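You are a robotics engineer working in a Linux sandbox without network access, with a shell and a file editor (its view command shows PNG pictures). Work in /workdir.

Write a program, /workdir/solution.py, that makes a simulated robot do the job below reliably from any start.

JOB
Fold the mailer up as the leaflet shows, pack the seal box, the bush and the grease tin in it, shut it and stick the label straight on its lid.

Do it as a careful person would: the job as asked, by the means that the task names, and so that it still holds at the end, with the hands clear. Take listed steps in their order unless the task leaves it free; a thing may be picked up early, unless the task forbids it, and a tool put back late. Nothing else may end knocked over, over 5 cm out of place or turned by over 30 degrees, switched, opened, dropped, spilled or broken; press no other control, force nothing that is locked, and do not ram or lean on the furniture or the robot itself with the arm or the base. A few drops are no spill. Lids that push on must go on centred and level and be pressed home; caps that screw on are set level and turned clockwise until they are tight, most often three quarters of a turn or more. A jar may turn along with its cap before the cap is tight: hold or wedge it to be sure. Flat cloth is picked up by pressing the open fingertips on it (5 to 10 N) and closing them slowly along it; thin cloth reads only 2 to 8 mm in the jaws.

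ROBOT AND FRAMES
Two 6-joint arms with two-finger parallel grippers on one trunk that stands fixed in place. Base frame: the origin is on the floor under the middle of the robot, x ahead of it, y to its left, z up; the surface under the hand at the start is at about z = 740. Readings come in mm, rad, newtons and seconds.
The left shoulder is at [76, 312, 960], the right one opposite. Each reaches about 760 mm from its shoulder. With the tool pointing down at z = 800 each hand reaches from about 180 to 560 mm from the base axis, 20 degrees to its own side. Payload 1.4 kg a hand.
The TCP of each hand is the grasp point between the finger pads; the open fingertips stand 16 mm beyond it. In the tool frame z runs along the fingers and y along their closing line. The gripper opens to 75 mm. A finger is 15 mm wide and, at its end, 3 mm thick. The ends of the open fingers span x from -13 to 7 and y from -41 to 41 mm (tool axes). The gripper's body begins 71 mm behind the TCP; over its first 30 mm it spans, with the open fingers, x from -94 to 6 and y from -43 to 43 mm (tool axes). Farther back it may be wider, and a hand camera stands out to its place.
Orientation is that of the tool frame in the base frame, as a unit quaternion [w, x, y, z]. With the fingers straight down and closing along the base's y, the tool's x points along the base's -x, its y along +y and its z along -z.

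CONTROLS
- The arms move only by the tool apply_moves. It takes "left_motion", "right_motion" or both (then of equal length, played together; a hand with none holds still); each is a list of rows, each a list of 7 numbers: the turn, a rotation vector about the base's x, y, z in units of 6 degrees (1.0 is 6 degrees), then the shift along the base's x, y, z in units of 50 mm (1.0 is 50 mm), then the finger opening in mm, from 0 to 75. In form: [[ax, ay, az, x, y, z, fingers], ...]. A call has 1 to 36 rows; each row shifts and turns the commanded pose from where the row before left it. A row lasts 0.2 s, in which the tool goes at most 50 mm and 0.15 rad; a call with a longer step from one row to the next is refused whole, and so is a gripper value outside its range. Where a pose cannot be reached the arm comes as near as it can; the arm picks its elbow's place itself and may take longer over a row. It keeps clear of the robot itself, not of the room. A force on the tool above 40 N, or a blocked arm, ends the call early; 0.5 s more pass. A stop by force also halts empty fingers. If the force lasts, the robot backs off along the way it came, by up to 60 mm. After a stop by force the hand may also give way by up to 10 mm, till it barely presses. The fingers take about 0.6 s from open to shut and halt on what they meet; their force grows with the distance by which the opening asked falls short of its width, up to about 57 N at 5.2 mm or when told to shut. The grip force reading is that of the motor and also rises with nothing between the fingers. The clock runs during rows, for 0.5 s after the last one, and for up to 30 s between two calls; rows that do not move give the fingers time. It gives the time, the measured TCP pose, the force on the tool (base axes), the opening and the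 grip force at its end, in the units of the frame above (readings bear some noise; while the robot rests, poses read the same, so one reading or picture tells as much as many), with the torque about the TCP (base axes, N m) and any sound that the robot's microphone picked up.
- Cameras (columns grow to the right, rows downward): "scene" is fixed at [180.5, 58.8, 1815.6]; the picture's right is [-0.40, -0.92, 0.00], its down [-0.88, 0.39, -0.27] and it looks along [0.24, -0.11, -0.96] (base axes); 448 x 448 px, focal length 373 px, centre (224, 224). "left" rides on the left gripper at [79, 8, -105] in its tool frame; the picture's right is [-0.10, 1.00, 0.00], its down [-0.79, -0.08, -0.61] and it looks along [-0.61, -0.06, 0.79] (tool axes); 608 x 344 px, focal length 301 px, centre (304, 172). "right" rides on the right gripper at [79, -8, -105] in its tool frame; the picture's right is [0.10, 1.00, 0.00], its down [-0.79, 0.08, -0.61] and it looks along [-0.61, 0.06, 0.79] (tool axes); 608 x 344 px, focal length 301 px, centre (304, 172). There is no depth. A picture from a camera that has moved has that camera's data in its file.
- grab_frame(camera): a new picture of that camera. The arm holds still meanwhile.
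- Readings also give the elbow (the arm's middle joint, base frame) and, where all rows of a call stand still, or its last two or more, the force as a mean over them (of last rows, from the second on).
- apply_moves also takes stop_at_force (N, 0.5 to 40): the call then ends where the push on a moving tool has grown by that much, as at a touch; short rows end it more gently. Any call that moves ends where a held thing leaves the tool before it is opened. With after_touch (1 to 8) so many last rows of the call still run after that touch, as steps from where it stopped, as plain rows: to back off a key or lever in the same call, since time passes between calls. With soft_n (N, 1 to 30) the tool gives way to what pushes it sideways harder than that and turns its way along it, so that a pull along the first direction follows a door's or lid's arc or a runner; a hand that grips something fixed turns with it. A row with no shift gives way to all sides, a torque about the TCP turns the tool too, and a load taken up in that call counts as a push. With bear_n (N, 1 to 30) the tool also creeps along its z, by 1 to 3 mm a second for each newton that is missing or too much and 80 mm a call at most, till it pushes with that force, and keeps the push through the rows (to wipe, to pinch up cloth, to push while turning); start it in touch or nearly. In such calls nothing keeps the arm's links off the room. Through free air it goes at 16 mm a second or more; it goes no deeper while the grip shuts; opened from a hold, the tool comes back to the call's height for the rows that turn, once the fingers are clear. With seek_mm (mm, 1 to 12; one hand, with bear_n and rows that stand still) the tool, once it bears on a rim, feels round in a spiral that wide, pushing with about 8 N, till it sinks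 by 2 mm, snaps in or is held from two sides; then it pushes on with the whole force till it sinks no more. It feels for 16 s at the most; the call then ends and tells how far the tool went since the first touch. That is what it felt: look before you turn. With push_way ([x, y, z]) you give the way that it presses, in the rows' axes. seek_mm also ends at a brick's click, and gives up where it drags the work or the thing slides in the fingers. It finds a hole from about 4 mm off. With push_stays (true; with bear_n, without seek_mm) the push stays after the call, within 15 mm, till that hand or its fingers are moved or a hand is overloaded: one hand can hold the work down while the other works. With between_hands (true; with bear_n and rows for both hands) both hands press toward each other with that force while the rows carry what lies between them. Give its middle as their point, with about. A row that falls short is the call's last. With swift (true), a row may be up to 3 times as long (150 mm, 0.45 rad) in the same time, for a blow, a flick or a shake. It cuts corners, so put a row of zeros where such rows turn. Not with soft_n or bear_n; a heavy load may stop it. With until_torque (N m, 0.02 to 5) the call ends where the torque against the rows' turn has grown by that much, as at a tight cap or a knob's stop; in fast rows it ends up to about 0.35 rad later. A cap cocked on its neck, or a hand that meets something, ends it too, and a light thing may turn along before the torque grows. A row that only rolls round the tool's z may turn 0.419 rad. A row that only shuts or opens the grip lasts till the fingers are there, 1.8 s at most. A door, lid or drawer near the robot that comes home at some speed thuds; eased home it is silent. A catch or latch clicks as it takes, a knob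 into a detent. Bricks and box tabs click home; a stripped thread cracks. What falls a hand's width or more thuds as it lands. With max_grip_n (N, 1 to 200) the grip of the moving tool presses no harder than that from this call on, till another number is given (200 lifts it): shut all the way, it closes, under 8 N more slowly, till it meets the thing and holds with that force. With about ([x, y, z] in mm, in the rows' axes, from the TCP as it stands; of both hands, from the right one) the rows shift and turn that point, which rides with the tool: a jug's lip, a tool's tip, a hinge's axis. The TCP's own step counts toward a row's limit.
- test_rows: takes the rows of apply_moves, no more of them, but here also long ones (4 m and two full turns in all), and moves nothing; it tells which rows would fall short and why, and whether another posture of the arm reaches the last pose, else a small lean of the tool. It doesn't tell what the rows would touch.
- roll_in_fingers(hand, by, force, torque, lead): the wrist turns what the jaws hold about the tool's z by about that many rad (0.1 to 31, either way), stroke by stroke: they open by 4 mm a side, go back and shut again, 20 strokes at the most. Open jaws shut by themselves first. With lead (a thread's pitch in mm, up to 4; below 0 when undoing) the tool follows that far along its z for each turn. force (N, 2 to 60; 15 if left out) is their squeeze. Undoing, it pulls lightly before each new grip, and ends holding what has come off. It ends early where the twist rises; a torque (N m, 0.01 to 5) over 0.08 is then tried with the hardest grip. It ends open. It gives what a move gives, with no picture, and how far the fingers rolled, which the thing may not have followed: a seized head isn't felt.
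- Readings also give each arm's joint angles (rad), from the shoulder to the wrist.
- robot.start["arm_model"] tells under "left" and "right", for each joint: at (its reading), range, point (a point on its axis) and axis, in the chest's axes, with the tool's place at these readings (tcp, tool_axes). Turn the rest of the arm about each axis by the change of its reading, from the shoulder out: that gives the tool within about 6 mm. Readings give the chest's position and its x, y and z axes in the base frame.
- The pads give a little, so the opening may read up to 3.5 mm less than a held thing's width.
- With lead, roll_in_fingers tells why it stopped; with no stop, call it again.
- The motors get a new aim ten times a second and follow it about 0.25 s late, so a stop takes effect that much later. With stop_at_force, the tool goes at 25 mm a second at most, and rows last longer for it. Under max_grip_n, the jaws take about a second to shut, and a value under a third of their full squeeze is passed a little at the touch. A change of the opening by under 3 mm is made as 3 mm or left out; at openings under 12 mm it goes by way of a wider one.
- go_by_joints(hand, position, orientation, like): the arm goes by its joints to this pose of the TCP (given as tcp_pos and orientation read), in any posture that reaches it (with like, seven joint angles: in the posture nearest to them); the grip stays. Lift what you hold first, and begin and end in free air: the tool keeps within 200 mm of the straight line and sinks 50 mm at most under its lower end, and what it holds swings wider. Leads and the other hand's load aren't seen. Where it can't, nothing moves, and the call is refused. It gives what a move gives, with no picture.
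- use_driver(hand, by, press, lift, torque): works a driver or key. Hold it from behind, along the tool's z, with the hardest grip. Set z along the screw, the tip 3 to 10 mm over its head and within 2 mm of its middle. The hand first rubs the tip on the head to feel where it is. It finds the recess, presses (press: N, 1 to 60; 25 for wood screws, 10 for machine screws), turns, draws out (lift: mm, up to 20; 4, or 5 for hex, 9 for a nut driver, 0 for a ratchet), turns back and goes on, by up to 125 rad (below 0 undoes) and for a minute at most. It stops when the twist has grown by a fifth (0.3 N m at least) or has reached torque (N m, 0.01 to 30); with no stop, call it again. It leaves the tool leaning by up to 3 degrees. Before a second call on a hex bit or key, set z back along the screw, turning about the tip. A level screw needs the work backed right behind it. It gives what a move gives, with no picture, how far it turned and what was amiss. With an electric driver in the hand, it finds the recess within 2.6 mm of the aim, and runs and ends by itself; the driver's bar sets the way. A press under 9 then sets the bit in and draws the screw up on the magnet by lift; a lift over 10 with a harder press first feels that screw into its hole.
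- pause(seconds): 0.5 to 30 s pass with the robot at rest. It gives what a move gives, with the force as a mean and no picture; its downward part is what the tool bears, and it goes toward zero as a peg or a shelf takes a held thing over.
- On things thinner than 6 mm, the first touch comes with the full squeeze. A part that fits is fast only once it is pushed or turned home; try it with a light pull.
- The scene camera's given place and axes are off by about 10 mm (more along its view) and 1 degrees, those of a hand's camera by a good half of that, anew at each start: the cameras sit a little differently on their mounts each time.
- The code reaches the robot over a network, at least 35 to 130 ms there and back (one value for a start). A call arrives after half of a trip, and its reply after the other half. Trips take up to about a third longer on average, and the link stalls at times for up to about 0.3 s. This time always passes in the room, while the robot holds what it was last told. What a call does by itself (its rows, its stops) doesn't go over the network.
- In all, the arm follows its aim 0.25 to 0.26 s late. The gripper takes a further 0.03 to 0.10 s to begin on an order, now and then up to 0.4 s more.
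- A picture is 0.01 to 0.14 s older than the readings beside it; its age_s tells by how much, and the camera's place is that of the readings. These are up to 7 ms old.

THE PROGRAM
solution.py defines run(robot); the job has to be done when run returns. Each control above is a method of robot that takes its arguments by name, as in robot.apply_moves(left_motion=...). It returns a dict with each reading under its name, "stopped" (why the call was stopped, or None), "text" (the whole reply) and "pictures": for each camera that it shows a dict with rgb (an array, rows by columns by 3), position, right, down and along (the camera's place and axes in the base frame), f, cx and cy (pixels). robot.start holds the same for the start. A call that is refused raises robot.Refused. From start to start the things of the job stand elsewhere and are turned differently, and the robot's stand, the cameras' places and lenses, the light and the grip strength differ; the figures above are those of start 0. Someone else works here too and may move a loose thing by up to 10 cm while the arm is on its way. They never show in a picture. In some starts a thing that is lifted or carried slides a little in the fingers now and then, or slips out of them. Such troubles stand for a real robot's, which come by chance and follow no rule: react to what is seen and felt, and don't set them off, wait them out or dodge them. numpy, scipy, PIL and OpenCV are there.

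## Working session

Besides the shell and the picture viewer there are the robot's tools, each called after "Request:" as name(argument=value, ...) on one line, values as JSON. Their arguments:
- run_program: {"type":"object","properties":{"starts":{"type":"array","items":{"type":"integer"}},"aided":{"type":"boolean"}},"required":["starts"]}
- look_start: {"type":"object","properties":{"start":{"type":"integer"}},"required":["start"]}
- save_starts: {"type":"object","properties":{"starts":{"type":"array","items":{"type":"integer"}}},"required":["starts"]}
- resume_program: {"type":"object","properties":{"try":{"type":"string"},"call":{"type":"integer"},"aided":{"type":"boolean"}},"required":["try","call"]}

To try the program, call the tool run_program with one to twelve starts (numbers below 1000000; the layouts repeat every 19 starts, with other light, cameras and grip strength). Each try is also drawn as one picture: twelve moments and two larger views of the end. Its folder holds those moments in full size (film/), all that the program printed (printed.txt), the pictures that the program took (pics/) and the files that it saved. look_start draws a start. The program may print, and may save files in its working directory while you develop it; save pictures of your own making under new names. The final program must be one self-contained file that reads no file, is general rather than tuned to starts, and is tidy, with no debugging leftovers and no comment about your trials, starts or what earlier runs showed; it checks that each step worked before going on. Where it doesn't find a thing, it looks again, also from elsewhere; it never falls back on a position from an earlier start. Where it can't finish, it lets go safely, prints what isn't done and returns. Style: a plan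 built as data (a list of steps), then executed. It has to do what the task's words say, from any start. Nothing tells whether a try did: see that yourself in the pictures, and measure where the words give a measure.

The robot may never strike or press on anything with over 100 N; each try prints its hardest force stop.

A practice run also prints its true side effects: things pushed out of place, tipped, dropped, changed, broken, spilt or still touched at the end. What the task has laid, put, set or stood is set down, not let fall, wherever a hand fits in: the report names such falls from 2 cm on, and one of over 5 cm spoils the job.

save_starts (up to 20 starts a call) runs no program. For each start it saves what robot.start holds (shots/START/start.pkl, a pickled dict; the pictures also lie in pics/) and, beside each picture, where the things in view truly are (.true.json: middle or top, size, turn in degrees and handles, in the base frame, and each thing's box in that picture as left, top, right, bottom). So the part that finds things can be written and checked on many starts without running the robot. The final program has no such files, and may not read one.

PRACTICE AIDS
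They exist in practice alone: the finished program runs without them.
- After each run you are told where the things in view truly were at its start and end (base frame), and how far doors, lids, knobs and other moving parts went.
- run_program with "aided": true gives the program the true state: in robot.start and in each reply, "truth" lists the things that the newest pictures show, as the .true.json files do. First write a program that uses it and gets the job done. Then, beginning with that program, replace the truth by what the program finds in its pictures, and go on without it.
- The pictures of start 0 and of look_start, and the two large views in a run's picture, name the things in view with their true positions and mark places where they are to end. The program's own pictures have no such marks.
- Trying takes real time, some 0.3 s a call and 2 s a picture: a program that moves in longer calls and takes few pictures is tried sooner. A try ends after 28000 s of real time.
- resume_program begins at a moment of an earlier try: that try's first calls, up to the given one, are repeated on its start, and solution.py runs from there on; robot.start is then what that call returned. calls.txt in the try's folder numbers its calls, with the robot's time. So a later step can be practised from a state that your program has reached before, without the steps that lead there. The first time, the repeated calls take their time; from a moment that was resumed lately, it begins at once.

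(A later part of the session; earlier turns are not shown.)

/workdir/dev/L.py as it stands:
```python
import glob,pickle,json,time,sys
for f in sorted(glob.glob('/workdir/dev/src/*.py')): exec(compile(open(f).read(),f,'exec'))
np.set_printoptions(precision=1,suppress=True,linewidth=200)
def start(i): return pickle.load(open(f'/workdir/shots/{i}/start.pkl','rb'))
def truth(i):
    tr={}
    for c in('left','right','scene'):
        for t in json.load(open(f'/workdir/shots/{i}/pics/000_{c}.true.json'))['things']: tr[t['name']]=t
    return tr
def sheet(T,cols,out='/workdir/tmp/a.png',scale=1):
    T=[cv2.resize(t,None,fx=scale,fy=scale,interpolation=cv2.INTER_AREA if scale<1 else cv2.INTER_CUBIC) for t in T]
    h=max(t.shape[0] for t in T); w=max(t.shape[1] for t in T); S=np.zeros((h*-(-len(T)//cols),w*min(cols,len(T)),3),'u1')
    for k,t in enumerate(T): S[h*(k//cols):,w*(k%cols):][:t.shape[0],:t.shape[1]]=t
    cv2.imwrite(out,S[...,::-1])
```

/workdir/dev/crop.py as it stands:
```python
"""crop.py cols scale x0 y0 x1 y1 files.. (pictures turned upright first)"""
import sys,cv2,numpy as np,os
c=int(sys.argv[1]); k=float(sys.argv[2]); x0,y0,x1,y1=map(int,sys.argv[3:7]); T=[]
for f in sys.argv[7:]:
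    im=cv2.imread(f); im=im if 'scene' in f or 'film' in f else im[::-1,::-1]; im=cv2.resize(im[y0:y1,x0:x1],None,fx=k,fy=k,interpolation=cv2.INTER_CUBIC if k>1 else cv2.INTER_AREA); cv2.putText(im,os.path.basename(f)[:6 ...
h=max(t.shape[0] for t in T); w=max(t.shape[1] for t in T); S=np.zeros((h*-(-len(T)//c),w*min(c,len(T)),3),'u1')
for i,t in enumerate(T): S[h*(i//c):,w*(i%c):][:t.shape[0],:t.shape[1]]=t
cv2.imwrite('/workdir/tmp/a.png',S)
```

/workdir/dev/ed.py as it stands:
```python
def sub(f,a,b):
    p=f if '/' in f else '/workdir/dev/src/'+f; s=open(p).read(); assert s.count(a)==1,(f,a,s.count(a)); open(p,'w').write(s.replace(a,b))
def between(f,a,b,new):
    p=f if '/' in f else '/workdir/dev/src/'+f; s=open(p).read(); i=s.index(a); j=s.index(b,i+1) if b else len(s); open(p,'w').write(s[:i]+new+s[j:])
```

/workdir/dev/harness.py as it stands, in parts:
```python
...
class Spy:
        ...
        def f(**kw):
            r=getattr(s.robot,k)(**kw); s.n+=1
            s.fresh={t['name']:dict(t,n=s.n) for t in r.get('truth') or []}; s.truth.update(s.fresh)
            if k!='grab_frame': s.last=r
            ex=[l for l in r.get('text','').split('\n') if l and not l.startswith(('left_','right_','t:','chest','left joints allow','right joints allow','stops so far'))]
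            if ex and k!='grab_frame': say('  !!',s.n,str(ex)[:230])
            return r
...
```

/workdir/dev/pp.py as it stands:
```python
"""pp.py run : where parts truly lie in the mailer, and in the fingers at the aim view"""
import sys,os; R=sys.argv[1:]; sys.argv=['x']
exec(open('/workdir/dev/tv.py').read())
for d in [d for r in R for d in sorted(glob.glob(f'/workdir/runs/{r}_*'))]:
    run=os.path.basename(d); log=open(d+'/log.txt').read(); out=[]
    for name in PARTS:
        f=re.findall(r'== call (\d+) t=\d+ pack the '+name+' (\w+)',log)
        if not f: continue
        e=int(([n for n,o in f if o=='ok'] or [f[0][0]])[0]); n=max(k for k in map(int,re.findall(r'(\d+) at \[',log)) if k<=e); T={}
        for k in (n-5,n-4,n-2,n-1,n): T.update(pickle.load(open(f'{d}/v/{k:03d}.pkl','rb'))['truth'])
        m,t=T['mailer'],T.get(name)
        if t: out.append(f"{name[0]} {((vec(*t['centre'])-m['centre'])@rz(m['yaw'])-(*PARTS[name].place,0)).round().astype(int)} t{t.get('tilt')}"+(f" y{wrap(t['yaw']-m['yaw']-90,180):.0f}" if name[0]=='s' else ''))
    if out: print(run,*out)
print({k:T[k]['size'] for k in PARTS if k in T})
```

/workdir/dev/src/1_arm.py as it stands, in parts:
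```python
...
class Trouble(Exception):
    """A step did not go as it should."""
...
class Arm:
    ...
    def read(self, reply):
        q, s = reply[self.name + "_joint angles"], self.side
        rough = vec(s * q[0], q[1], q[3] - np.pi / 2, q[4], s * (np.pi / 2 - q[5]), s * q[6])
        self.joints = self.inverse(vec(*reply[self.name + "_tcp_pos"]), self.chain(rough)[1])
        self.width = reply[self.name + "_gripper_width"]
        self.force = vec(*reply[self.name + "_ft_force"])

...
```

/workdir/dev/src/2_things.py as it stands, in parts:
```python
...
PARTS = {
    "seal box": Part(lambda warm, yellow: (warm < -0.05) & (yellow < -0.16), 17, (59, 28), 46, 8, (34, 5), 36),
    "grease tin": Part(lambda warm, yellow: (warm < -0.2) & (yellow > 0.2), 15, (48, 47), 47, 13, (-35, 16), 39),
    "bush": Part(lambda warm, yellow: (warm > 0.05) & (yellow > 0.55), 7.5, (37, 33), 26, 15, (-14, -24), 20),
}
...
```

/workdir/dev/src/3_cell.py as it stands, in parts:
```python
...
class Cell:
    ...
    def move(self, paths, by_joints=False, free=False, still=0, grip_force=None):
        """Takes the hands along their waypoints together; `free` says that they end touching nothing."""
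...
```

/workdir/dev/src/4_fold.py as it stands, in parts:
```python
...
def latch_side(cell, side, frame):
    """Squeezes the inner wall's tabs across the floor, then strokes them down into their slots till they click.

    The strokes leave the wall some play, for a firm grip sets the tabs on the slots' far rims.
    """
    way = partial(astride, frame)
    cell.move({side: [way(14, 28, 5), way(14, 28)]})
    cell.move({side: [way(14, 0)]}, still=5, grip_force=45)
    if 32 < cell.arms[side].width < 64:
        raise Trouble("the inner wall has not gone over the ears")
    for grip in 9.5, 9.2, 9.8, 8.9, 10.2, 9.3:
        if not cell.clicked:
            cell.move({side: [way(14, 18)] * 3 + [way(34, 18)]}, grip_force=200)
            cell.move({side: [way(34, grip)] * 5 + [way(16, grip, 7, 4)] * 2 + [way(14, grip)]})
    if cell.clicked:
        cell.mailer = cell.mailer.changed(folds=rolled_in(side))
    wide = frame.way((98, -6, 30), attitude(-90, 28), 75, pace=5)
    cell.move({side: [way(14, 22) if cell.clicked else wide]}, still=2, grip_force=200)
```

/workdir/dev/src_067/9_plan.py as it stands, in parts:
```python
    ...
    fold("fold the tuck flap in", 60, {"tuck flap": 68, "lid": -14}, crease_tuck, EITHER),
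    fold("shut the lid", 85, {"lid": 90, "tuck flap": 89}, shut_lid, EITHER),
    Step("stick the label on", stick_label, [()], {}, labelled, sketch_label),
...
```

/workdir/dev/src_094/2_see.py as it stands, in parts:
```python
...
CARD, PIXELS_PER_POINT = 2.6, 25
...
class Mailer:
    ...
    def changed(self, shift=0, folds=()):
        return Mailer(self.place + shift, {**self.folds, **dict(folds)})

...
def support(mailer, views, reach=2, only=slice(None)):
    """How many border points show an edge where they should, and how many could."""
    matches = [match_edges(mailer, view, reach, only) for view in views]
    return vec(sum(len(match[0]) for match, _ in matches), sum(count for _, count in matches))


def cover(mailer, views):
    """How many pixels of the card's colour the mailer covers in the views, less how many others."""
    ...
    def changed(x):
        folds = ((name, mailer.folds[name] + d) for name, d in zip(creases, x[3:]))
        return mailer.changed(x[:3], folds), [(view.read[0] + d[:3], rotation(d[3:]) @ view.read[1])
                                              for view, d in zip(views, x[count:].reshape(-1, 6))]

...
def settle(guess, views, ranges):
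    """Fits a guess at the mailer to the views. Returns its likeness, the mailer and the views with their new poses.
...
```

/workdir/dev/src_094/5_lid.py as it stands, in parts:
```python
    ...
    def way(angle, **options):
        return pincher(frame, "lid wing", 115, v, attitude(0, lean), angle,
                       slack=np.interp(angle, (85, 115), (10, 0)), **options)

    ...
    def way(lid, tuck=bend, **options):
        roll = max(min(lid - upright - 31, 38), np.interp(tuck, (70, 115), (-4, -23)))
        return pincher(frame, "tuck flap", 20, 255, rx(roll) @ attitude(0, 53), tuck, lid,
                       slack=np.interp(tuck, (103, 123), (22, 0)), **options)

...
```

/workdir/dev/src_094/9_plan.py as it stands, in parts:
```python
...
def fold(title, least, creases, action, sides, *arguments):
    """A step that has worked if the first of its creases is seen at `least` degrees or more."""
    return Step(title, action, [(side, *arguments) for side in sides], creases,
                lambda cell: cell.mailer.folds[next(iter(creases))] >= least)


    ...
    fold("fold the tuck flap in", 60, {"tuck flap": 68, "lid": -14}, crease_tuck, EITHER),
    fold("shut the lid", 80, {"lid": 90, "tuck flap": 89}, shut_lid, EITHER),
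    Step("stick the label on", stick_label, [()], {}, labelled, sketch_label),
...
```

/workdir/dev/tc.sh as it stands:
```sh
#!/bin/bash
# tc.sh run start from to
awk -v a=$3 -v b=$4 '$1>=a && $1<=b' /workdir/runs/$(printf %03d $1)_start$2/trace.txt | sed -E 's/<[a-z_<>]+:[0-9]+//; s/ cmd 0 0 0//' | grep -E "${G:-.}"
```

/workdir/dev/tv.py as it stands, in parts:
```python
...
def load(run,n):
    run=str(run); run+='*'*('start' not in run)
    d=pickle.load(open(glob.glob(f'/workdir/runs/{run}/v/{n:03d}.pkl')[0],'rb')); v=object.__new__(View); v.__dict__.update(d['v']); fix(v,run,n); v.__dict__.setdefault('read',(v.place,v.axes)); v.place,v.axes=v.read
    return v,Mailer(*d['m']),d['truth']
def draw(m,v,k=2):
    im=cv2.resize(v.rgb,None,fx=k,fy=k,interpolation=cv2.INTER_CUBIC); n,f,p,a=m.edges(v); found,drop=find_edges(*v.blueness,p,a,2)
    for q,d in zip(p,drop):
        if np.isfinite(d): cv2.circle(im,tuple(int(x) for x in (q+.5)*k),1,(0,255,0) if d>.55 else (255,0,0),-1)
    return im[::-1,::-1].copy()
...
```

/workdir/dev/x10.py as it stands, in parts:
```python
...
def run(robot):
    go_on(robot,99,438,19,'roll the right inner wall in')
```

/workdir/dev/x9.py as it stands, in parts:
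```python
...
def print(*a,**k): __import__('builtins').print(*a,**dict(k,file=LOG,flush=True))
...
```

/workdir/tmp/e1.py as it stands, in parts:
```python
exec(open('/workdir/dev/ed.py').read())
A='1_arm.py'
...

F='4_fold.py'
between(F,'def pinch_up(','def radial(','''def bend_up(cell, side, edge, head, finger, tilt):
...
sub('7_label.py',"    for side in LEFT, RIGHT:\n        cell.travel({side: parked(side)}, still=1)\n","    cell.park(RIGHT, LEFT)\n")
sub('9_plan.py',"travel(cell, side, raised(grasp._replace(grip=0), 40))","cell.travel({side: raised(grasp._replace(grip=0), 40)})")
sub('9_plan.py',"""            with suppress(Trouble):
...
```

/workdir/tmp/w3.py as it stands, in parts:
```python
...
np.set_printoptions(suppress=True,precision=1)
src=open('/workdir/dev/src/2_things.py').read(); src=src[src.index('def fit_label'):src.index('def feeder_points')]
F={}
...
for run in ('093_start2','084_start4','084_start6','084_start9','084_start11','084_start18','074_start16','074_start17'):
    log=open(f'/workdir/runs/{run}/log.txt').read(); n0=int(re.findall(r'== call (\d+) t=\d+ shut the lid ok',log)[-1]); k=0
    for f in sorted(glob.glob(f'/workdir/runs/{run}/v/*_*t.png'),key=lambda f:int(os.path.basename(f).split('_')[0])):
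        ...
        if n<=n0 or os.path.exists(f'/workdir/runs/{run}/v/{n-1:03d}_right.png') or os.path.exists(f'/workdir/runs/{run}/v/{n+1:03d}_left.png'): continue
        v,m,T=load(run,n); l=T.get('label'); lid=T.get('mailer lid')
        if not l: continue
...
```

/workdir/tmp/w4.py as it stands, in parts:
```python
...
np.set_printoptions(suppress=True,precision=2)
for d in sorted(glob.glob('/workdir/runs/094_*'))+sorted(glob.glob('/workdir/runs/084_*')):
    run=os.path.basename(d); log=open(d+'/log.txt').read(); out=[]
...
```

```bash
cd /workdir; python3 - <<'E'
exec(open('dev/ed.py').read())
between('4_fold.py','    way = partial(astride, frame)\n    cell.move({side: [way(14, 28, 5)','    if cell.clicked:\n        cell.mailer','''    arm, way, grip = cell.arms[side], partial(astride, frame), 9.3
    cell.move({side: [way(14, 28, 5), way(14, 28)]})
    cell.move({side: [way(14, 0)]}, still=5, grip_force=45)
    if 32 < arm.width < 64:
        raise Trouble("the inner wall has not gone over the ears")
    for _ in range(8):
        if cell.clicked:
            break
        cell.move({side: [way(14, 18)] * 3 + [way(34, 18)]}, grip_force=200)
        cell.move({side: [way(34, grip)] * 5 + [way(16, grip, 8, 4)] * 2 + [way(14, grip)]})
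        grip += np.clip(9.45 - arm.width, -0.4, 0.4)
''')
sub('9_plan.py','fold("shut the lid", 80,','fold("shut the lid", 85,')
E
cat dev/src/5_lid.py; python3 dev/pp.py 103; grep -h "l=" runs/094_start2[0-6]/log.txt | grep " l=[789]" | cut -c1-140
```

```text
# ---------------------------------------------------------------- the lid

def follow(cell, side, ways, most, grip_force=None):
    """Takes a hand through these poses against the card's spring, adding up to `most` of what force it lacks."""
    extra = np.zeros(3)
    for way in ways:
        cell.move({side: [way._replace(load=way.load + np.r_[extra, 0, 0, 0])]}, grip_force=grip_force)
        extra = extra + 0.8 * cell.arms[side].lacking_force()
        extra *= min(1, most / (norm(extra) + 1e-9))


def withdrawn(way, distance, grip=None):
    return Way(way.tip - distance * way.axes[:, 2], way.axes, way.grip if grip is None else grip, pace=30)


def anchor_grasp(frame, lean):
    return frame.way((87, -16, 44), attitude(-90, lean), 38, pace=15)


def anchor(cell, side, force=16, lean=50):
    """Grips a side wall and presses it on the table. Returns the waypoints that leave it."""
    frame = cell.side(side)
    grasp = anchor_grasp(frame, lean)
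    above = frame.shifted(grasp, 0, -20, 55)
    cell.travel({side: above})
    cell.move({side: [grasp]})
    cell.move({side: [grasp._replace(grip=0)]}, still=5, grip_force=25)
    cell.move({side: [grasp._replace(grip=0, load=np.r_[-force * UP, 0, 0, 0])]})
    return [grasp._replace(grip=0)] + [grasp] * 3 + [above]


def turn_over(cell, side, grasp, start, peak):
    """Grips a flap and turns it about its crease; `grasp` gives the hand's pose for an angle. Returns its rest."""
    rest = 0.5 * peak + 9
    cell.travel({side: withdrawn(grasp(start), 60, 50)})
    cell.move({side: [grasp(start)._replace(grip=50)]})
    cell.move({side: [grasp(start)]}, still=5, grip_force=30)
    follow(cell, side, [grasp(angle) for angle in np.linspace(start, peak, 6)[[1, 2, 3, 4, 5, 5]]], 3)
    dwell(cell, side, 5)
    cell.move({side: [grasp(angle) for angle in np.linspace(peak - 10, rest, 3)]})
    cell.move({side: [grasp(rest)._replace(grip=40)] * 3 + [withdrawn(grasp(rest), 65, 40)]}, grip_force=200)
    return rest


def pincher(frame, flap, u, v, axes, angle, lid=None, gap=0, push=0, slack=0):
    """The pose in which one fingertip holds a flap of the lid at this angle while the other finger backs the lid."""
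    folds, across = {flap: angle, "lid": frame.folds["lid"] if lid is None else lid}, -axes[:, 1]
    point, inward = frame.spot(flap, u, v, folds)
    point = point - inward * (gap + CARD / 2 + 7 * abs(inward @ axes[:, 0]) + 3 * max(0, -inward @ across))
    corner, lid_inward = frame.spot("lid", min(u, 80), min(v, 218.3), folds)
    grip = max((corner - point) @ across,
               ((corner - point) @ lid_inward - 7 * abs(lid_inward @ axes[:, 0])) / (across @ lid_inward))
    grip += CARD / 2 + gap / 2 + slack
    return frame.way(point, axes, np.clip(grip, 14, 75), 1, push * (inward - (inward @ across) * across), 10)


def crease_wing(cell, side, peak=158, v=176, lean=58):
    frame = cell.side(side)
    start = frame.folds["lid wing"]

    def grasp(angle):
        point = frame.spot("lid wing", 106, 180, {"lid wing": angle})[0]
        return frame.way(point, rx(frame.folds["back wall"] + frame.folds["lid"] - 90) @ rz(-angle) @ attitude(0, 48), 0, pace=18)

    def way(angle, **options):
        return pincher(frame, "lid wing", 115, v, attitude(0, lean), angle,
                       slack=np.interp(angle, (85, 115), (10, 0)), **options)

    leave = anchor(cell, -side)
    if start < 55:
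        start = turn_over(cell, side, grasp, start, 112)
    entry, clear = way(start, gap=14), way(85, gap=10)
    cell.travel({side: withdrawn(entry, 30)})
    cell.move({side: [entry]})
    follow(cell, side, [way(angle, push=1.2) for angle in np.linspace(start + 10, peak, 6)], 5, 16)
    dwell(cell, side, 5)
    cell.move({side: [way(angle) for angle in np.linspace(peak - 8, 85, 5)] + [clear, withdrawn(clear, 40)]},
              grip_force=200)
    cell.move({-side: leave}, grip_force=200)


def crease_tuck(cell, side, peak=120):
    """Bends the tuck flap forward as far as the wrist goes, leaning the lid back to add to it."""
    frame = cell.side(side)
    start, upright = frame.folds["tuck flap"], 90 - frame.folds["back wall"]

    def grasp(angle):
        lid = np.interp(angle, (start, 60, peak), (frame.folds["lid"], upright - 5, upright - 47))
        point = frame.spot("tuck flap", 5, 247, {"tuck flap": angle, "lid": lid})[0]
        return frame.way(point, rx(angle + lid - upright) @ attitude(0, 44), 0, pace=18)

    leave = anchor(cell, -side)
    turn_over(cell, side, grasp, start, peak)
    cell.move({-side: leave}, grip_force=200)


def lead_lid(cell, side, bend=128):
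    """Pinches the tuck flap against the lid and leads it in behind the front wall. Returns the mailer's side as seen."""
    frame = cell.side(side)
    upright = 90 - frame.folds["back wall"]

    def way(lid, tuck=bend, **options):
        roll = max(min(lid - upright - 31, 38), np.interp(tuck, (70, 115), (-4, -23)))
        return pincher(frame, "tuck flap", 20, 255, rx(roll) @ attitude(0, 53), tuck, lid,
                       slack=np.interp(tuck, (103, 123), (22, 0)), **options)

    def leading(lid):
        return way(lid)._replace(load=np.r_[2.5 * frame.turn @ frame.spot("lid", 0, 180, {"lid": lid})[1], 0, 0, 0])

    def closing(first):
        lid, origin, back = first, frame.origin, frame.turn[:, 1]
        for end in first + 6, 71, 75, 79:
            yield from map(leading, [*np.arange(lid + 8, end - 3, 8), end, end])
            seen = cell.watch({"lid": end - 4, "tuck flap": bend}, {"lid": (first - 15, end + 10), "tuck flap": (95, 145)})
            lid, frame.origin = seen.folds["lid"], origin + back * ((seen.origin - cell.mailer.origin) @ back)
            if lid > 65:
                return
        cell.move({side: [way(45), way(first), way(first, 80, gap=12)]}, grip_force=200)
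        raise Trouble("the lid sticks half way")

    leave = anchor(cell, -side) if frame.folds["lid"] < 20 else [cell.arms[-side].goal]
    cell.travel({side: withdrawn(way(frame.folds["lid"], frame.folds["tuck flap"], gap=18), 45)}, still=1)
    frame = cell.aim(side, ["lid", "tuck flap"])
    lid, start = frame.folds["lid"], min(frame.folds["tuck flap"], 99)
    pinched = max(upright + 5, lid - 10)
    cell.move({side: [way(lid, start, gap=12)]})
    follow(cell, side, [way(np.interp(tuck, (start, 100, bend), (lid, min(lid + 12, pinched), pinched)), tuck,
                            push=1 + 0.06 * (min(tuck, 110) - start)) for tuck in np.linspace(start + 8, bend, 7)], 3, 25)
    cell.move({side: [way(pinched)]})
    cell.move({-side: leave}, grip_force=200)
    cell.travel({-side: cell.abreast(-side)})
    follow(cell, side, closing(pinched), 6.5, 25)
    return frame


def shut_lid(cell, side):
    """Leads the tuck flap in, unless it is in already, and presses the lid home."""
    tucked = cell.mailer.folds["lid"] > 72
    frame = cell.side(side) if tucked else lead_lid(cell, side)

    def presser(lid, grip, push, roll=6):
        point, inward = frame.spot("lid", 20, 180, {"lid": lid})
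        return frame.way(point - 5.5 * inward, rx(roll) @ attitude(0, 53), grip, -1, push * inward, 6)

    if tucked:
        cell.travel({side: raised(presser(76, 62, 0), 30)})
    else:
        cell.move({side: [presser(73, 44, 3, 22), presser(76, 62, 3.5)]}, grip_force=200)
    cell.move({side: [presser(82, 62, 4), presser(91, 62, 6), presser(92, 62, 12)]}, still=15)
    let_go(cell, side)
103_start19 s [-1  2 10] t0 y-1 g [ 0  0 11] t0 b [ 1 11 19] t35
{'seal box': [70.0, 46.0, 17.0], 'grease tin': [47.0, 47.0, 18.0], 'bush': [34.0, 34.0, 18.0]}
   737 watch l=74.7/74.6 tf=128.0/123.4 w 75 39 [-4.6 -1.4  0.5]
   747 at [431  31 -78] err [-0.6 -1.3  0.3] share 0.87 fw=89/89 l=82/83 tf=97/88 BAD
   764 watch l=73.8/73.3 tf=118.2/139.1 w 73 40 [2.7 6.7 0.3]
   774 at [439  64 -76] err [-1.5 -1.4 -0.2] share 0.91 fw=89/89 bw=91/90 l=92/85 tf=88/87 
   880 watch l=73.9/73.5 tf=129.5/121.7 w 73 41 [-1.2  1.6  0.5]
   890 at [458  56 -76] err [-1.9 -0.6  0.1] share 0.9 fw=89/89 bw=91/90 l=91/85 tf=-99/99 
   764 watch l=72.1/72.2 tf=127.5/122.3 w 73 40 [-10.8  -1.6   1.4]
   868 watch l=73.3/73.5 tf=116.0/144.4 w 75 39 [ 7.4  5.7 -1. ]
   878 at [462 102 -78] err [-3.9  0.4  0.2] share 0.9 fw=89/89 bw=91/90 l=91/84 tf=-99/99 
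   844 watch l=7.8/12.2 tf=119.4/121.4 w 75 40 [-2.3 -6.2  2.3]
   854 watch l=72.7/74.8 tf=111.4/144.3 w 75 39 [9.6 4.4 0.8]
   864 at [445 119 -77] err [-1.4 -1.8 -0.7] share 0.9 fw=89/89 l=92/84 tf=88/101 BAD/workdir/dev/pp.py:7: SyntaxWarning: invalid escape sequence '\w'
  f=re.findall(r'== call (\d+) t=\d+ pack the '+name+' (\w+)',log)
```

```bash
cd /workdir; sed -i 's/fold("shut the lid", 85,/fold("shut the lid", 80,/' dev/src/9_plan.py; sed -i "s/+name+' (\\\\w+)'/+name+r' (\\\\w+)'/" dev/pp.py; V='^off|detour' dev/lg.py 103 19:545:665 | cut -c1-150; python3 dev/pp.py 094; G='set_down|lift|put_in' dev/tc.sh 103 19 625 656; ls runs/103_start19/v | grep png | tr '\n' ' ' | grep -o '6[2-5][0-9]_[a-z]*' | tr '\n' ' '
```

```text
#### 19 
547 at [404 -1 -99] err [-1 0 0] sh 0.88 fw=/89 bw=/89 lfe=/90 lbe=/90 llw=-2/-1 low=90/90 lwt=82/82 liw=97/98
=547 t=962 roll left inner wall in ok
548 go (seal box,) [66]
aim l [2 -2 0] 0.4
567 at [404 -1 -98] err [0 0 -1] sh 0.89 lfe=90/90
=567 t=997 pack seal box ok
568 go (grease tin,) [77]
aim l [0 -3 0] 0.4
587 at [403 4 -100] err [1 0 0] sh 0.88
=587 t=1032 pack grease tin ok
588 go (bush,) [68]
aim l [1 -2 0] 0.2
607 at [403 4 -100] err [1 0 0] sh 0.88
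=607 t=1066 pack bush ok
607 slide [413 -2 -101] [438 5 -102]
621 at [424 10 -102] err [1 -1 0] sh 0.87
622 go (1,) [31]
656 at [425 8 -102] err [1 0 -1] sh 0.88 rlw=92/93
=656 t=1156 fold right lid wing in ok
656 slide [436 1 -103] [450 5 -78]
094_start20 s [ 1 -6 10] t0 y0 g [ 0  2 11] t0 b [-3  4 11] t0
094_start21 s [ 0 -4 10] t0 y0 g [ 1  2 11] t0 b [-2  3 11] t0
094_start22 s [ 0 -5 10] t0 y0 g [ 1  8 11] t0 b [-6  5 11] t0
094_start24 s [ 1 -2 10] t0 y0 g [ 1  5 11] t0 b [-2  6 11] t0
094_start25 s [ 1 -7 10] t0 y0 g [ 1  3 11] t0 b [ 0  4 11] t0
094_start26 s [ 1 -7 10] t0 y0 g [ 1  3 11] t0 b [-1  3 11] t0
094_start27 s [-2 -9 10] t0 y0 g [ 1 -1 11] t0
094_start31 s [ 0 -5 10] t0 y0 g [ 0  3 11] t0 b [-1  1 11] t0
094_start33 s [ 1 -3 10] t0 y0 g [ 0 12 11] t0
{'seal box': [70.0, 46.0, 17.0], 'grease tin': [47.0, 47.0, 18.0], 'bush': [34.0, 34.0, 18.0]}
620_left 621_scene 651_right 652_left 654_right 655_left 656_scene 
```

```bash
cd /workdir; cat dev/pp.py | cut -c1-260;  G='set_down|lift|put_in' dev/tc.sh 103 19 588 607; python3 dev/crop.py 2 1 0 0 608 344 runs/103_start19/v/{59*_left,605_right,606_left}.png
```

```text
"""pp.py run : where parts truly lie in the mailer, and in the fingers at the aim view"""
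import sys,os; R=sys.argv[1:]; sys.argv=['x']
exec(open('/workdir/dev/tv.py').read())
for d in [d for r in R for d in sorted(glob.glob(f'/workdir/runs/{r}_*'))]:
    run=os.path.basename(d); log=open(d+'/log.txt').read(); out=[]
    for name in PARTS:
        f=re.findall(r'== call (\d+) t=\d+ pack the '+name+r' (\w+)',log)
        if not f: continue
        e=int(([n for n,o in f if o=='ok'] or [f[0][0]])[0]); n=max(k for k in map(int,re.findall(r'(\d+) at \[',log)) if k<=e); T={}
        for k in (n-5,n-4,n-2,n-1,n): T.update(pickle.load(open(f'{d}/v/{k:03d}.pkl','rb'))['truth'])
        m,t=T['mailer'],T.get(name)
        if t: out.append(f"{name[0]} {((vec(*t['centre'])-m['centre'])@rz(m['yaw'])-(*PARTS[name].place,0)).round().astype(int)} t{t.get('tilt')}"+(f" y{wrap(t['yaw']-m['yaw']-90,180):.0f}" if name[0]=='s' else ''))
    if out: print(run,*out)
print({k:T[k]['size'] for k in PARTS if k in T})
592 lift:4 L at -429 -118 35 err 1 0 -1 F 1 -1 1 w 47 g 0
593 lift:5 L at -431 -119 7 err -1 -2 1 F 0 -1 -1 w 47 g 0
594 lift:6 L at -430 -120 5 err 0 -2 -1 F 0 0 -3 w 26 g 16
595 lift:9 L at -428 -119 40 err 2 -2 -1 F 0 1 2 w 26 g 16
598 set_down:4 L at -14 -26 86 err -1 0 0 F 0 0 0 w 26 g 15
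599 set_down:5 L at -11 -22 17 err 2 4 10 F 0 1 -2 w 25 g 15
600 set_down:8 L at -14 -24 99 err -1 2 -1 F -1 -1 2 w 34 g 0
```

View /workdir/tmp/a.png

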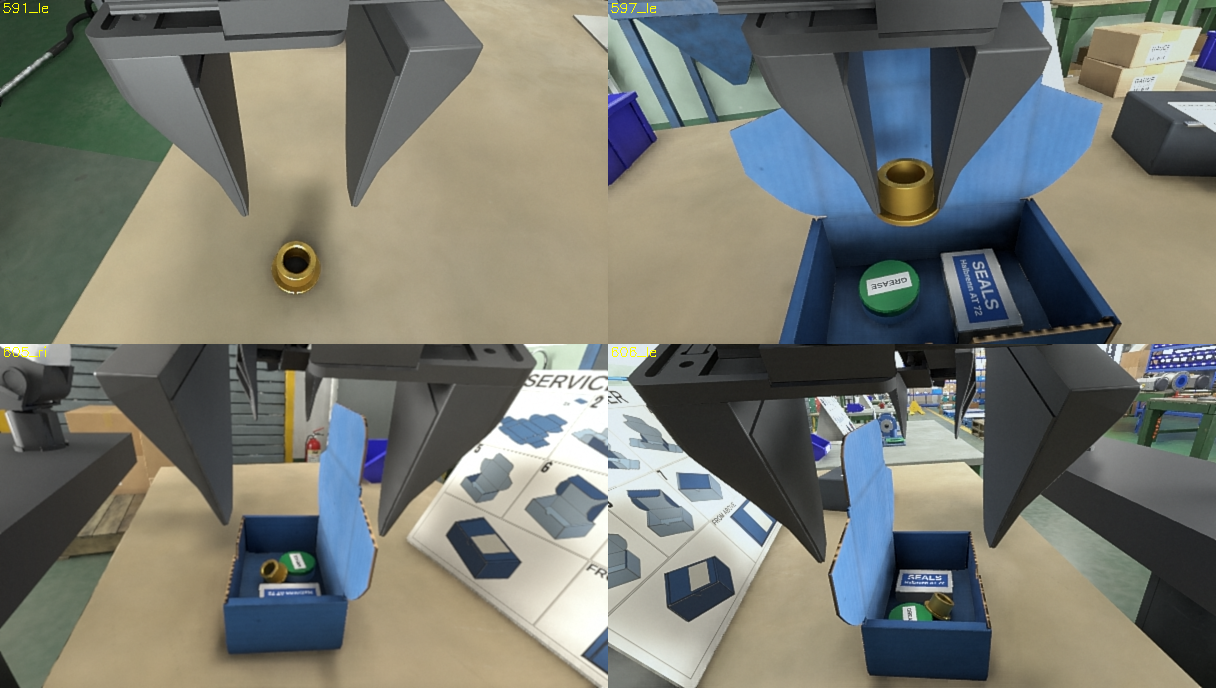

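```bash
cd /workdir; python3 - <<'E'
exec(open('dev/ed.py').read())
sub('2_things.py',"(34, 5), 36)","(37, 4), 36)")
sub('2_things.py',"(-35, 16), 39)","(-38, 18), 39)")
sub('2_things.py',"(-14, -24), 20)","(-11, -24), 20)")
E
cat dev/tv.py | head -30; sed -n '/^Panel = /,/^def refine/p' dev/src/2_see.py
```

```text
"""tv.py run n1,n2 [ranges] : offline tracker test on recorded views; draws model edges"""
exec(open('/workdir/dev/L.py').read())
def fix(v,run,n):
    if v.rgb is None: v.rgb=cv2.imread(glob.glob(f'/workdir/runs/{run}/v/{n:03d}_*.png')[0])[...,::-1].copy(); v.hidden=np.unpackbits(v.hidden).reshape(v.rgb.shape[:2])>0
def load(run,n):
    run=str(run); run+='*'*('start' not in run)
    d=pickle.load(open(glob.glob(f'/workdir/runs/{run}/v/{n:03d}.pkl')[0],'rb')); v=object.__new__(View); v.__dict__.update(d['v']); fix(v,run,n); v.__dict__.setdefault('read',(v.place,v.axes)); v.place,v.axes=v.read
    return v,Mailer(*d['m']),d['truth']
def draw(m,v,k=2):
    im=cv2.resize(v.rgb,None,fx=k,fy=k,interpolation=cv2.INTER_CUBIC); n,f,p,a=m.edges(v); found,drop=find_edges(*v.blueness,p,a,2)
    for q,d in zip(p,drop):
        if np.isfinite(d): cv2.circle(im,tuple(int(x) for x in (q+.5)*k),1,(0,255,0) if d>.55 else (255,0,0),-1)
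    return im[::-1,::-1].copy()
def short(n): return ''.join(w[0] for w in n.split())
def report(m,T):
    t=T.get('mailer'); return (m.place-(*t['centre'][:2],t['yaw']) if t else m.place),{short(k):(round(a),round(T.get('mailer '+k,{}).get('now',-99))) for k,a in m.folds.items() if abs(a)>3 or abs(T.get('mailer '+k,{}).get('now',0))>3}
if __name__=='__main__' and len(sys.argv)>2:
    L=[load(sys.argv[1],int(n)) for n in sys.argv[2].split(',')]; V=[l[0] for l in L]; T={}
    for l in L: T.update(l[2])
    t=time.time(); m,sh=track(L[0][1],V,eval(sys.argv[3]) if len(sys.argv)>3 else {},(30,30,10)); print(*report(m,T),round(sh,2),round(time.time()-t,1),[(v.place-v.read[0],turn_of(v.axes@v.read[1].T)) for v in V]); sheet([draw(m,v) for v in V],1)
Panel = namedtuple("Panel", "parent hinge out corners")


def mailer_panels():
    """The blank's panels: what each hangs on, a point of its crease, the way out from it, its outline."""
    def both(half):
        return half + [(-u, v) for u, v in half[::-1]]

    def flip(corners, u_sign, v_sign=1):
        return [(u * u_sign, v * v_sign) for u, v in corners][::u_sign * v_sign]

    def strip(u0, half0, u1, half1):
        return [(u0, -half0), (u1, -half1), (u1, half1), (u0, half0)]

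    ear = [(87.3, 57), (130, 57.5), (136.6, 61), (136.6, 94.8), (111.7, 109), (87.3, 110.6)]
    wing = [(80, 114.5), (86.8, 116.7), (98.5, 122), (109, 131.3), (119, 143.8), (129.1, 159.8),
            (129.2, 193.8), (80, 211.1)]
    tuck = [(74.8, 218.3), (74.8, 249.4), (72.8, 257.6), (68.5, 264.1), (62.5, 268.7), (54.1, 270.9)]
    panels = {
        "floor": Panel(None, (0, 54), (0, -1), both([(90.8, -54), (90.8, 54)])),
        "front wall": Panel("floor", (0, -54), (0, -1),
                            both([(4, -102), (9, -106), (11, -112.5), (87.3, -112.5), (87.3, -54)])),
        "back wall": Panel("floor", (0, 54), (0, 1), both([(87.3, 54), (87.3, 113)])),
        "lid": Panel("back wall", (0, 113), (0, 1), both([(80, 113), (80, 218.3)])),
        "tuck flap": Panel("lid", (0, 218.3), (0, 1), both(tuck)),
    }
    for s, side in NAME.items():
        for name, parent, u, corners in (
                ("front ear", "front wall", 87.3, flip(ear, 1, -1)),
                ("back ear", "back wall", 87.3, ear),
                ("lid wing", "lid", 80, wing),
                ("outer wall", "floor", 90.8, strip(90.8, 55.3, 150, 55.3)),
                ("wall top", side + " outer wall", 150, strip(150, 51.3, 156.6, 51)),
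                ("inner wall", side + " wall top", 156.6, strip(156.6, 51, 212.4, 48.2))):
            panels[f"{side} {name}"] = Panel(parent, (s * u, 0), (s, 0), flip(corners, s))
    return panels


PANELS = mailer_panels()
RASTER_ORIGIN = vec(220, 120)


def blank_raster():
    """The flat blank at 1 px per mm, each panel filled with its number."""
    raster = np.full((400, 440), -1, np.int16)
    for number, panel in enumerate(PANELS.values()):
        cv2.fillPoly(raster, [np.round(panel.corners + RASTER_ORIGIN).astype(np.int32)], number)
    return raster


def blank_borders():
    """Points along the panels' borders: panel number, place, outward normal, and whether it is a cut."""
    rows = []
    for number, panel in enumerate(PANELS.values()):
        corners = np.array(panel.corners, float)
        for a, b in zip(corners, np.roll(corners, -1, 0)):
            along = unit(b - a)
            normal = vec(along[1], -along[0])
            for distance in np.arange(2.5, norm(b - a) - 2.4, 3.5):
                point = a + along * distance
                column, line = np.round(point + 1.6 * normal + RASTER_ORIGIN).astype(int)
                rows.append((number, *point, 0, *normal, 0, RASTER[line, column] < 0))
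    rows = np.array(rows)
    return rows[:, 0].astype(int), rows[:, 1:4], rows[:, 4:7], rows[:, 7] > 0


RASTER = blank_raster()
BORDER_PANEL, BORDER_POINT, BORDER_NORMAL, BORDER_CUT = blank_borders()
OUTLINES = [np.pad(vec(*panel.corners), ((0, 0), (0, 1))) for panel in PANELS.values()]


def rolled_in(side):
    """The creases that a rolled side wall holds fast, with their angles."""
    angles = {"outer wall": 90, "wall top": 82, "inner wall": 98, "front ear": 90, "back ear": 90}
    return {f"{NAME[side]} {name}": angle for name, angle in angles.items()}


class Mailer:
    """The mailer's place on the table (x, y, turn) and the angle of each crease; the floor's is its tilt backward."""

    def __init__(self, place, folds=None):
        self.place = vec(*place)
        self.folds = dict(folds or dict.fromkeys(PANELS, 0.0))

    def changed(self, shift=0, folds=()):
        return Mailer(self.place + shift, {**self.folds, **dict(folds)})

    @property
    def origin(self):
        return vec(*self.place[:2], TABLE)

    @property
    def axes(self):
        return rz(self.place[2])

    @property
    def walled(self):
        """The sides whose walls are rolled in."""
        return [side for side in NAME if all(abs(self.folds[name] - angle) < 25 for name, angle in rolled_in(side).items())]

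    def frames(self):
        """For each panel, the turn and shift that take its middle sheet from the blank to the room."""
        frames = {None: (self.axes, self.origin + UP * CARD / 2)}
        for name, panel in PANELS.items():
            axes, shift = frames[panel.parent]
            (out_u, out_v), hinge = panel.out, vec(*panel.hinge, 0)
            fold = ry(-out_u * self.folds[name]) if out_u else rx(out_v * self.folds[name])
            frames[name] = axes @ fold, shift + axes @ (hinge - fold @ hinge)
        return (np.array([frames[name][k] for name in PANELS]) for k in (0, 1))

    def points(self, numbers, flat):
        axes, shifts = self.frames()
        return np.einsum("nij,nj->ni", axes[numbers], flat) + shifts[numbers]

    def surface(self, spacing, without=()):
        """Points spread over the panels."""
        lines, columns = np.nonzero(~np.isin(RASTER[::spacing, ::spacing], (-1, *without)))
        flat = np.c_[np.c_[columns, lines] * spacing - RASTER_ORIGIN, np.zeros(len(lines))]
        return self.points(RASTER[lines * spacing, columns * spacing], flat)

    def depth(self, eye, rays):
        """How far each ray goes before it meets a panel."""
        axes, shifts = self.frames()
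        eyes, local = np.einsum("pji,pj->pi", axes, eye - shifts), rays @ axes
        reach = -eyes[:, None, 2] / np.where(np.abs(local[..., 2]) < 1e-6, 1e-6, local[..., 2])
        spot = eyes[:, None, :2] + local[..., :2] * reach[..., None] + RASTER_ORIGIN
        spot = np.round(spot.clip(0, (439, 399))).astype(int)
        met = (RASTER[spot[..., 1], spot[..., 0]] == np.arange(len(PANELS))[:, None]) & (reach > 0)
        return np.where(met, reach, np.inf).min(0)

    def edges(self, view, only=slice(None)):
        """The border points at which this view should show the card's colour end.

        Returns their panels, their places on the blank, their pixels and the outward normals there.
        """
        numbers, flat, cut = BORDER_PANEL[only], BORDER_POINT[only], BORDER_CUT[only]
        axes = next(self.frames())[numbers]
        faces = axes[:, :, 2]
        normals = np.einsum("nij,nj->ni", axes, BORDER_NORMAL[only])
        toward = view.place - self.points(numbers, flat)
        distance, facing = norm(toward), (unit(toward) * faces).sum(1)
        flat = flat + np.outer(np.sign(facing), UP * CARD / 2)
        points = self.points(numbers, flat)
        pixels, across = outward(view.project, points, np.cross(faces, normals), normals)
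        seen = self.depth(view.place, unit(points - normals - view.place)) > distance - 3 - 3 / (abs(facing) + 0.01)
        alone = np.isinf(self.depth(view.place, view.rays(pixels + across * (2 + 3 * view.focal / distance)[:, None])))
        rim = cut & ((unit(toward) * normals).sum(1) * CARD * view.focal / distance > 1.2)
        keep = seen & (alone | rim) & (abs(facing) > 0.15) & (toward @ view.axes[:, 2] < -30)
        return numbers[keep], flat[keep], pixels[keep], across[keep]


def match_edges(mailer, view, reach, only=slice(None)):
    """Pairs the mailer's borders with edges in a view; also tells how many were looked for."""
    numbers, flat, pixels, across = mailer.edges(view, only)
    found, drop = find_edges(*view.blueness, pixels, across, reach)
    good = np.nan_to_num(drop) > 0.55
    return (numbers[good], flat[good], found[good], across[good]), int(np.isfinite(drop).sum())


def support(mailer, views, reach=2, only=slice(None)):
    """How many border points show an edge where they should, and how many could."""
    matches = [match_edges(mailer, view, reach, only) for view in views]
    return vec(sum(len(match[0]) for match, _ in matches), sum(count for _, count in matches))


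def cover(mailer, views):
    """How many pixels of the card's colour the mailer covers in the views, less how many others."""
    outlines, total = [flat @ axes.T + shift for flat, axes, shift in zip(OUTLINES, *mailer.frames())], 0
    for view in views:
        mask = np.zeros(view.hidden.shape, np.uint8)
        for outline in outlines:
            cv2.fillPoly(mask, [(8 * view.project(outline)).astype(np.int32)], 1, shift=3)
        total += cv2.mean(view.votes, mask)[0] * cv2.countNonZero(mask)
    return total


def search_place(mailer, views, span):
    """The place within `span` (x, y, turn) at which most of the mailer lies on the card's colour."""
    body = (mailer.surface(12) - mailer.origin) @ mailer.axes
    maps = [np.pad(np.minimum(view.votes, 2 * view.votes), 1) for view in views]
    place = mailer.place
    for scale in (1, 0.2):
        dx, dy, turns = (np.linspace(-s, s, n) * scale for s, n in zip(span, (21, 21, 13)))
        shifts, scores = block(dx + place[0], dy + place[1], (TABLE,)), 0
        points = np.array([body @ rz(place[2] + turn).T + shifts[:, None] for turn in turns], np.float32)
        for view, merit in zip(views, maps):
            spot = (view.project(points) + 1.5).clip(0, np.array(merit.shape[::-1]) - 1).astype(int)
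            scores = scores + merit[spot[..., 1], spot[..., 0]].sum(-1)
        turn, shift = np.unravel_index(np.argmax(scores), scores.shape)
        place = vec(*shifts[shift, :2], place[2] + turns[turn])
    return Mailer(place, mailer.folds)


def refine(mailer, views, creases, reaches, give=0.2):
```

```bash
cd /workdir; cat > tmp/l1.py <<'E'
import sys; sys.argv=['x']
exec(open('/workdir/dev/tv.py').read())
import re
for d in sorted(glob.glob('/workdir/runs/094_*'))+['/workdir/runs/103_start19']:
    log=open(d+'/log.txt').read(); f=re.findall(r'== call (\d+) t=\d+ shut the lid',log)
    if not f: continue
    n=int(f[0]); run=d.split('/')[-1]; L=[load(run,k) for k in (n-5,n-4,n-2,n-1)]; V=[l[0] for l in L]; T={}
    for l in L: T.update(l[2])
    out=[]
    for tuck in 89,100:
        g=L[0][1].changed(folds={'lid':90,'tuck flap':tuck,'front wall':89.5,'back wall':90.5})
        _,m,W=settle(g,V,{'lid':(70,105),'tuck flap':(tuck,tuck+1)}); out.append(round(m.folds['lid'],1))
    print(run,T['mailer lid']['now'],*out,[(a,*support(m.changed(folds={'lid':a}),W).astype(int).tolist(),round((cover(m.changed(folds={'lid':a}),W)-cover(m,W))/PIXELS_PER_POINT)) for a in (78,82,86,90)])
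    if run[-2:] in('20','21'): cv2.imwrite(f'/workdir/tmp/{run[-2:]}.png',np.hstack([draw(m,v,1) for v in W[:2]])[...,::-1])
cv2.imwrite('/workdir/tmp/a.png',np.vstack([cv2.imread(f'/workdir/tmp/{k}.png') for k in (20,21)]))
E
python3 tmp/l1.py
```

```text
094_start20 81.9 82.9 82.8 [(78, 1410, 1690, -27), (82, 1516, 1739, -4), (86, 1675, 1910, 1), (90, 1555, 1870, 0)]
094_start21 91.5 85.2 85.1 [(78, 1486, 1797, -38), (82, 1604, 1830, -14), (86, 1803, 1980, 2), (90, 1858, 2079, 4)]
094_start22 2.7 87.5 87.9 [(78, 1016, 1803, -59), (82, 1073, 1804, -33), (86, 1226, 1834, -7), (90, 1400, 2005, 2)]
094_start24 91.3 84.7 84.9 [(78, 1395, 1708, -38), (82, 1541, 1780, -14), (86, 1728, 1925, 3), (90, 1747, 1961, 4)]
094_start25 91.3 84.9 84.6 [(78, 1475, 1782, -35), (82, 1593, 1812, -12), (86, 1782, 1973, 3), (90, 1818, 2026, 4)]
094_start26 91.5 84.4 84.7 [(78, 1505, 1825, -32), (82, 1608, 1845, -11), (86, 1774, 1966, 1), (90, 1811, 2075, 1)]
094_start31 91.5 84.8 84.5 [(78, 1485, 1813, -34), (82, 1610, 1843, -11), (86, 1821, 2019, 4), (90, 1838, 2040, 4)]
103_start19 91.3 84.8 84.8 [(78, 1495, 1806, -36), (82, 1633, 1861, -12), (86, 1834, 2033, 3), (90, 1855, 2067, 4)]
```

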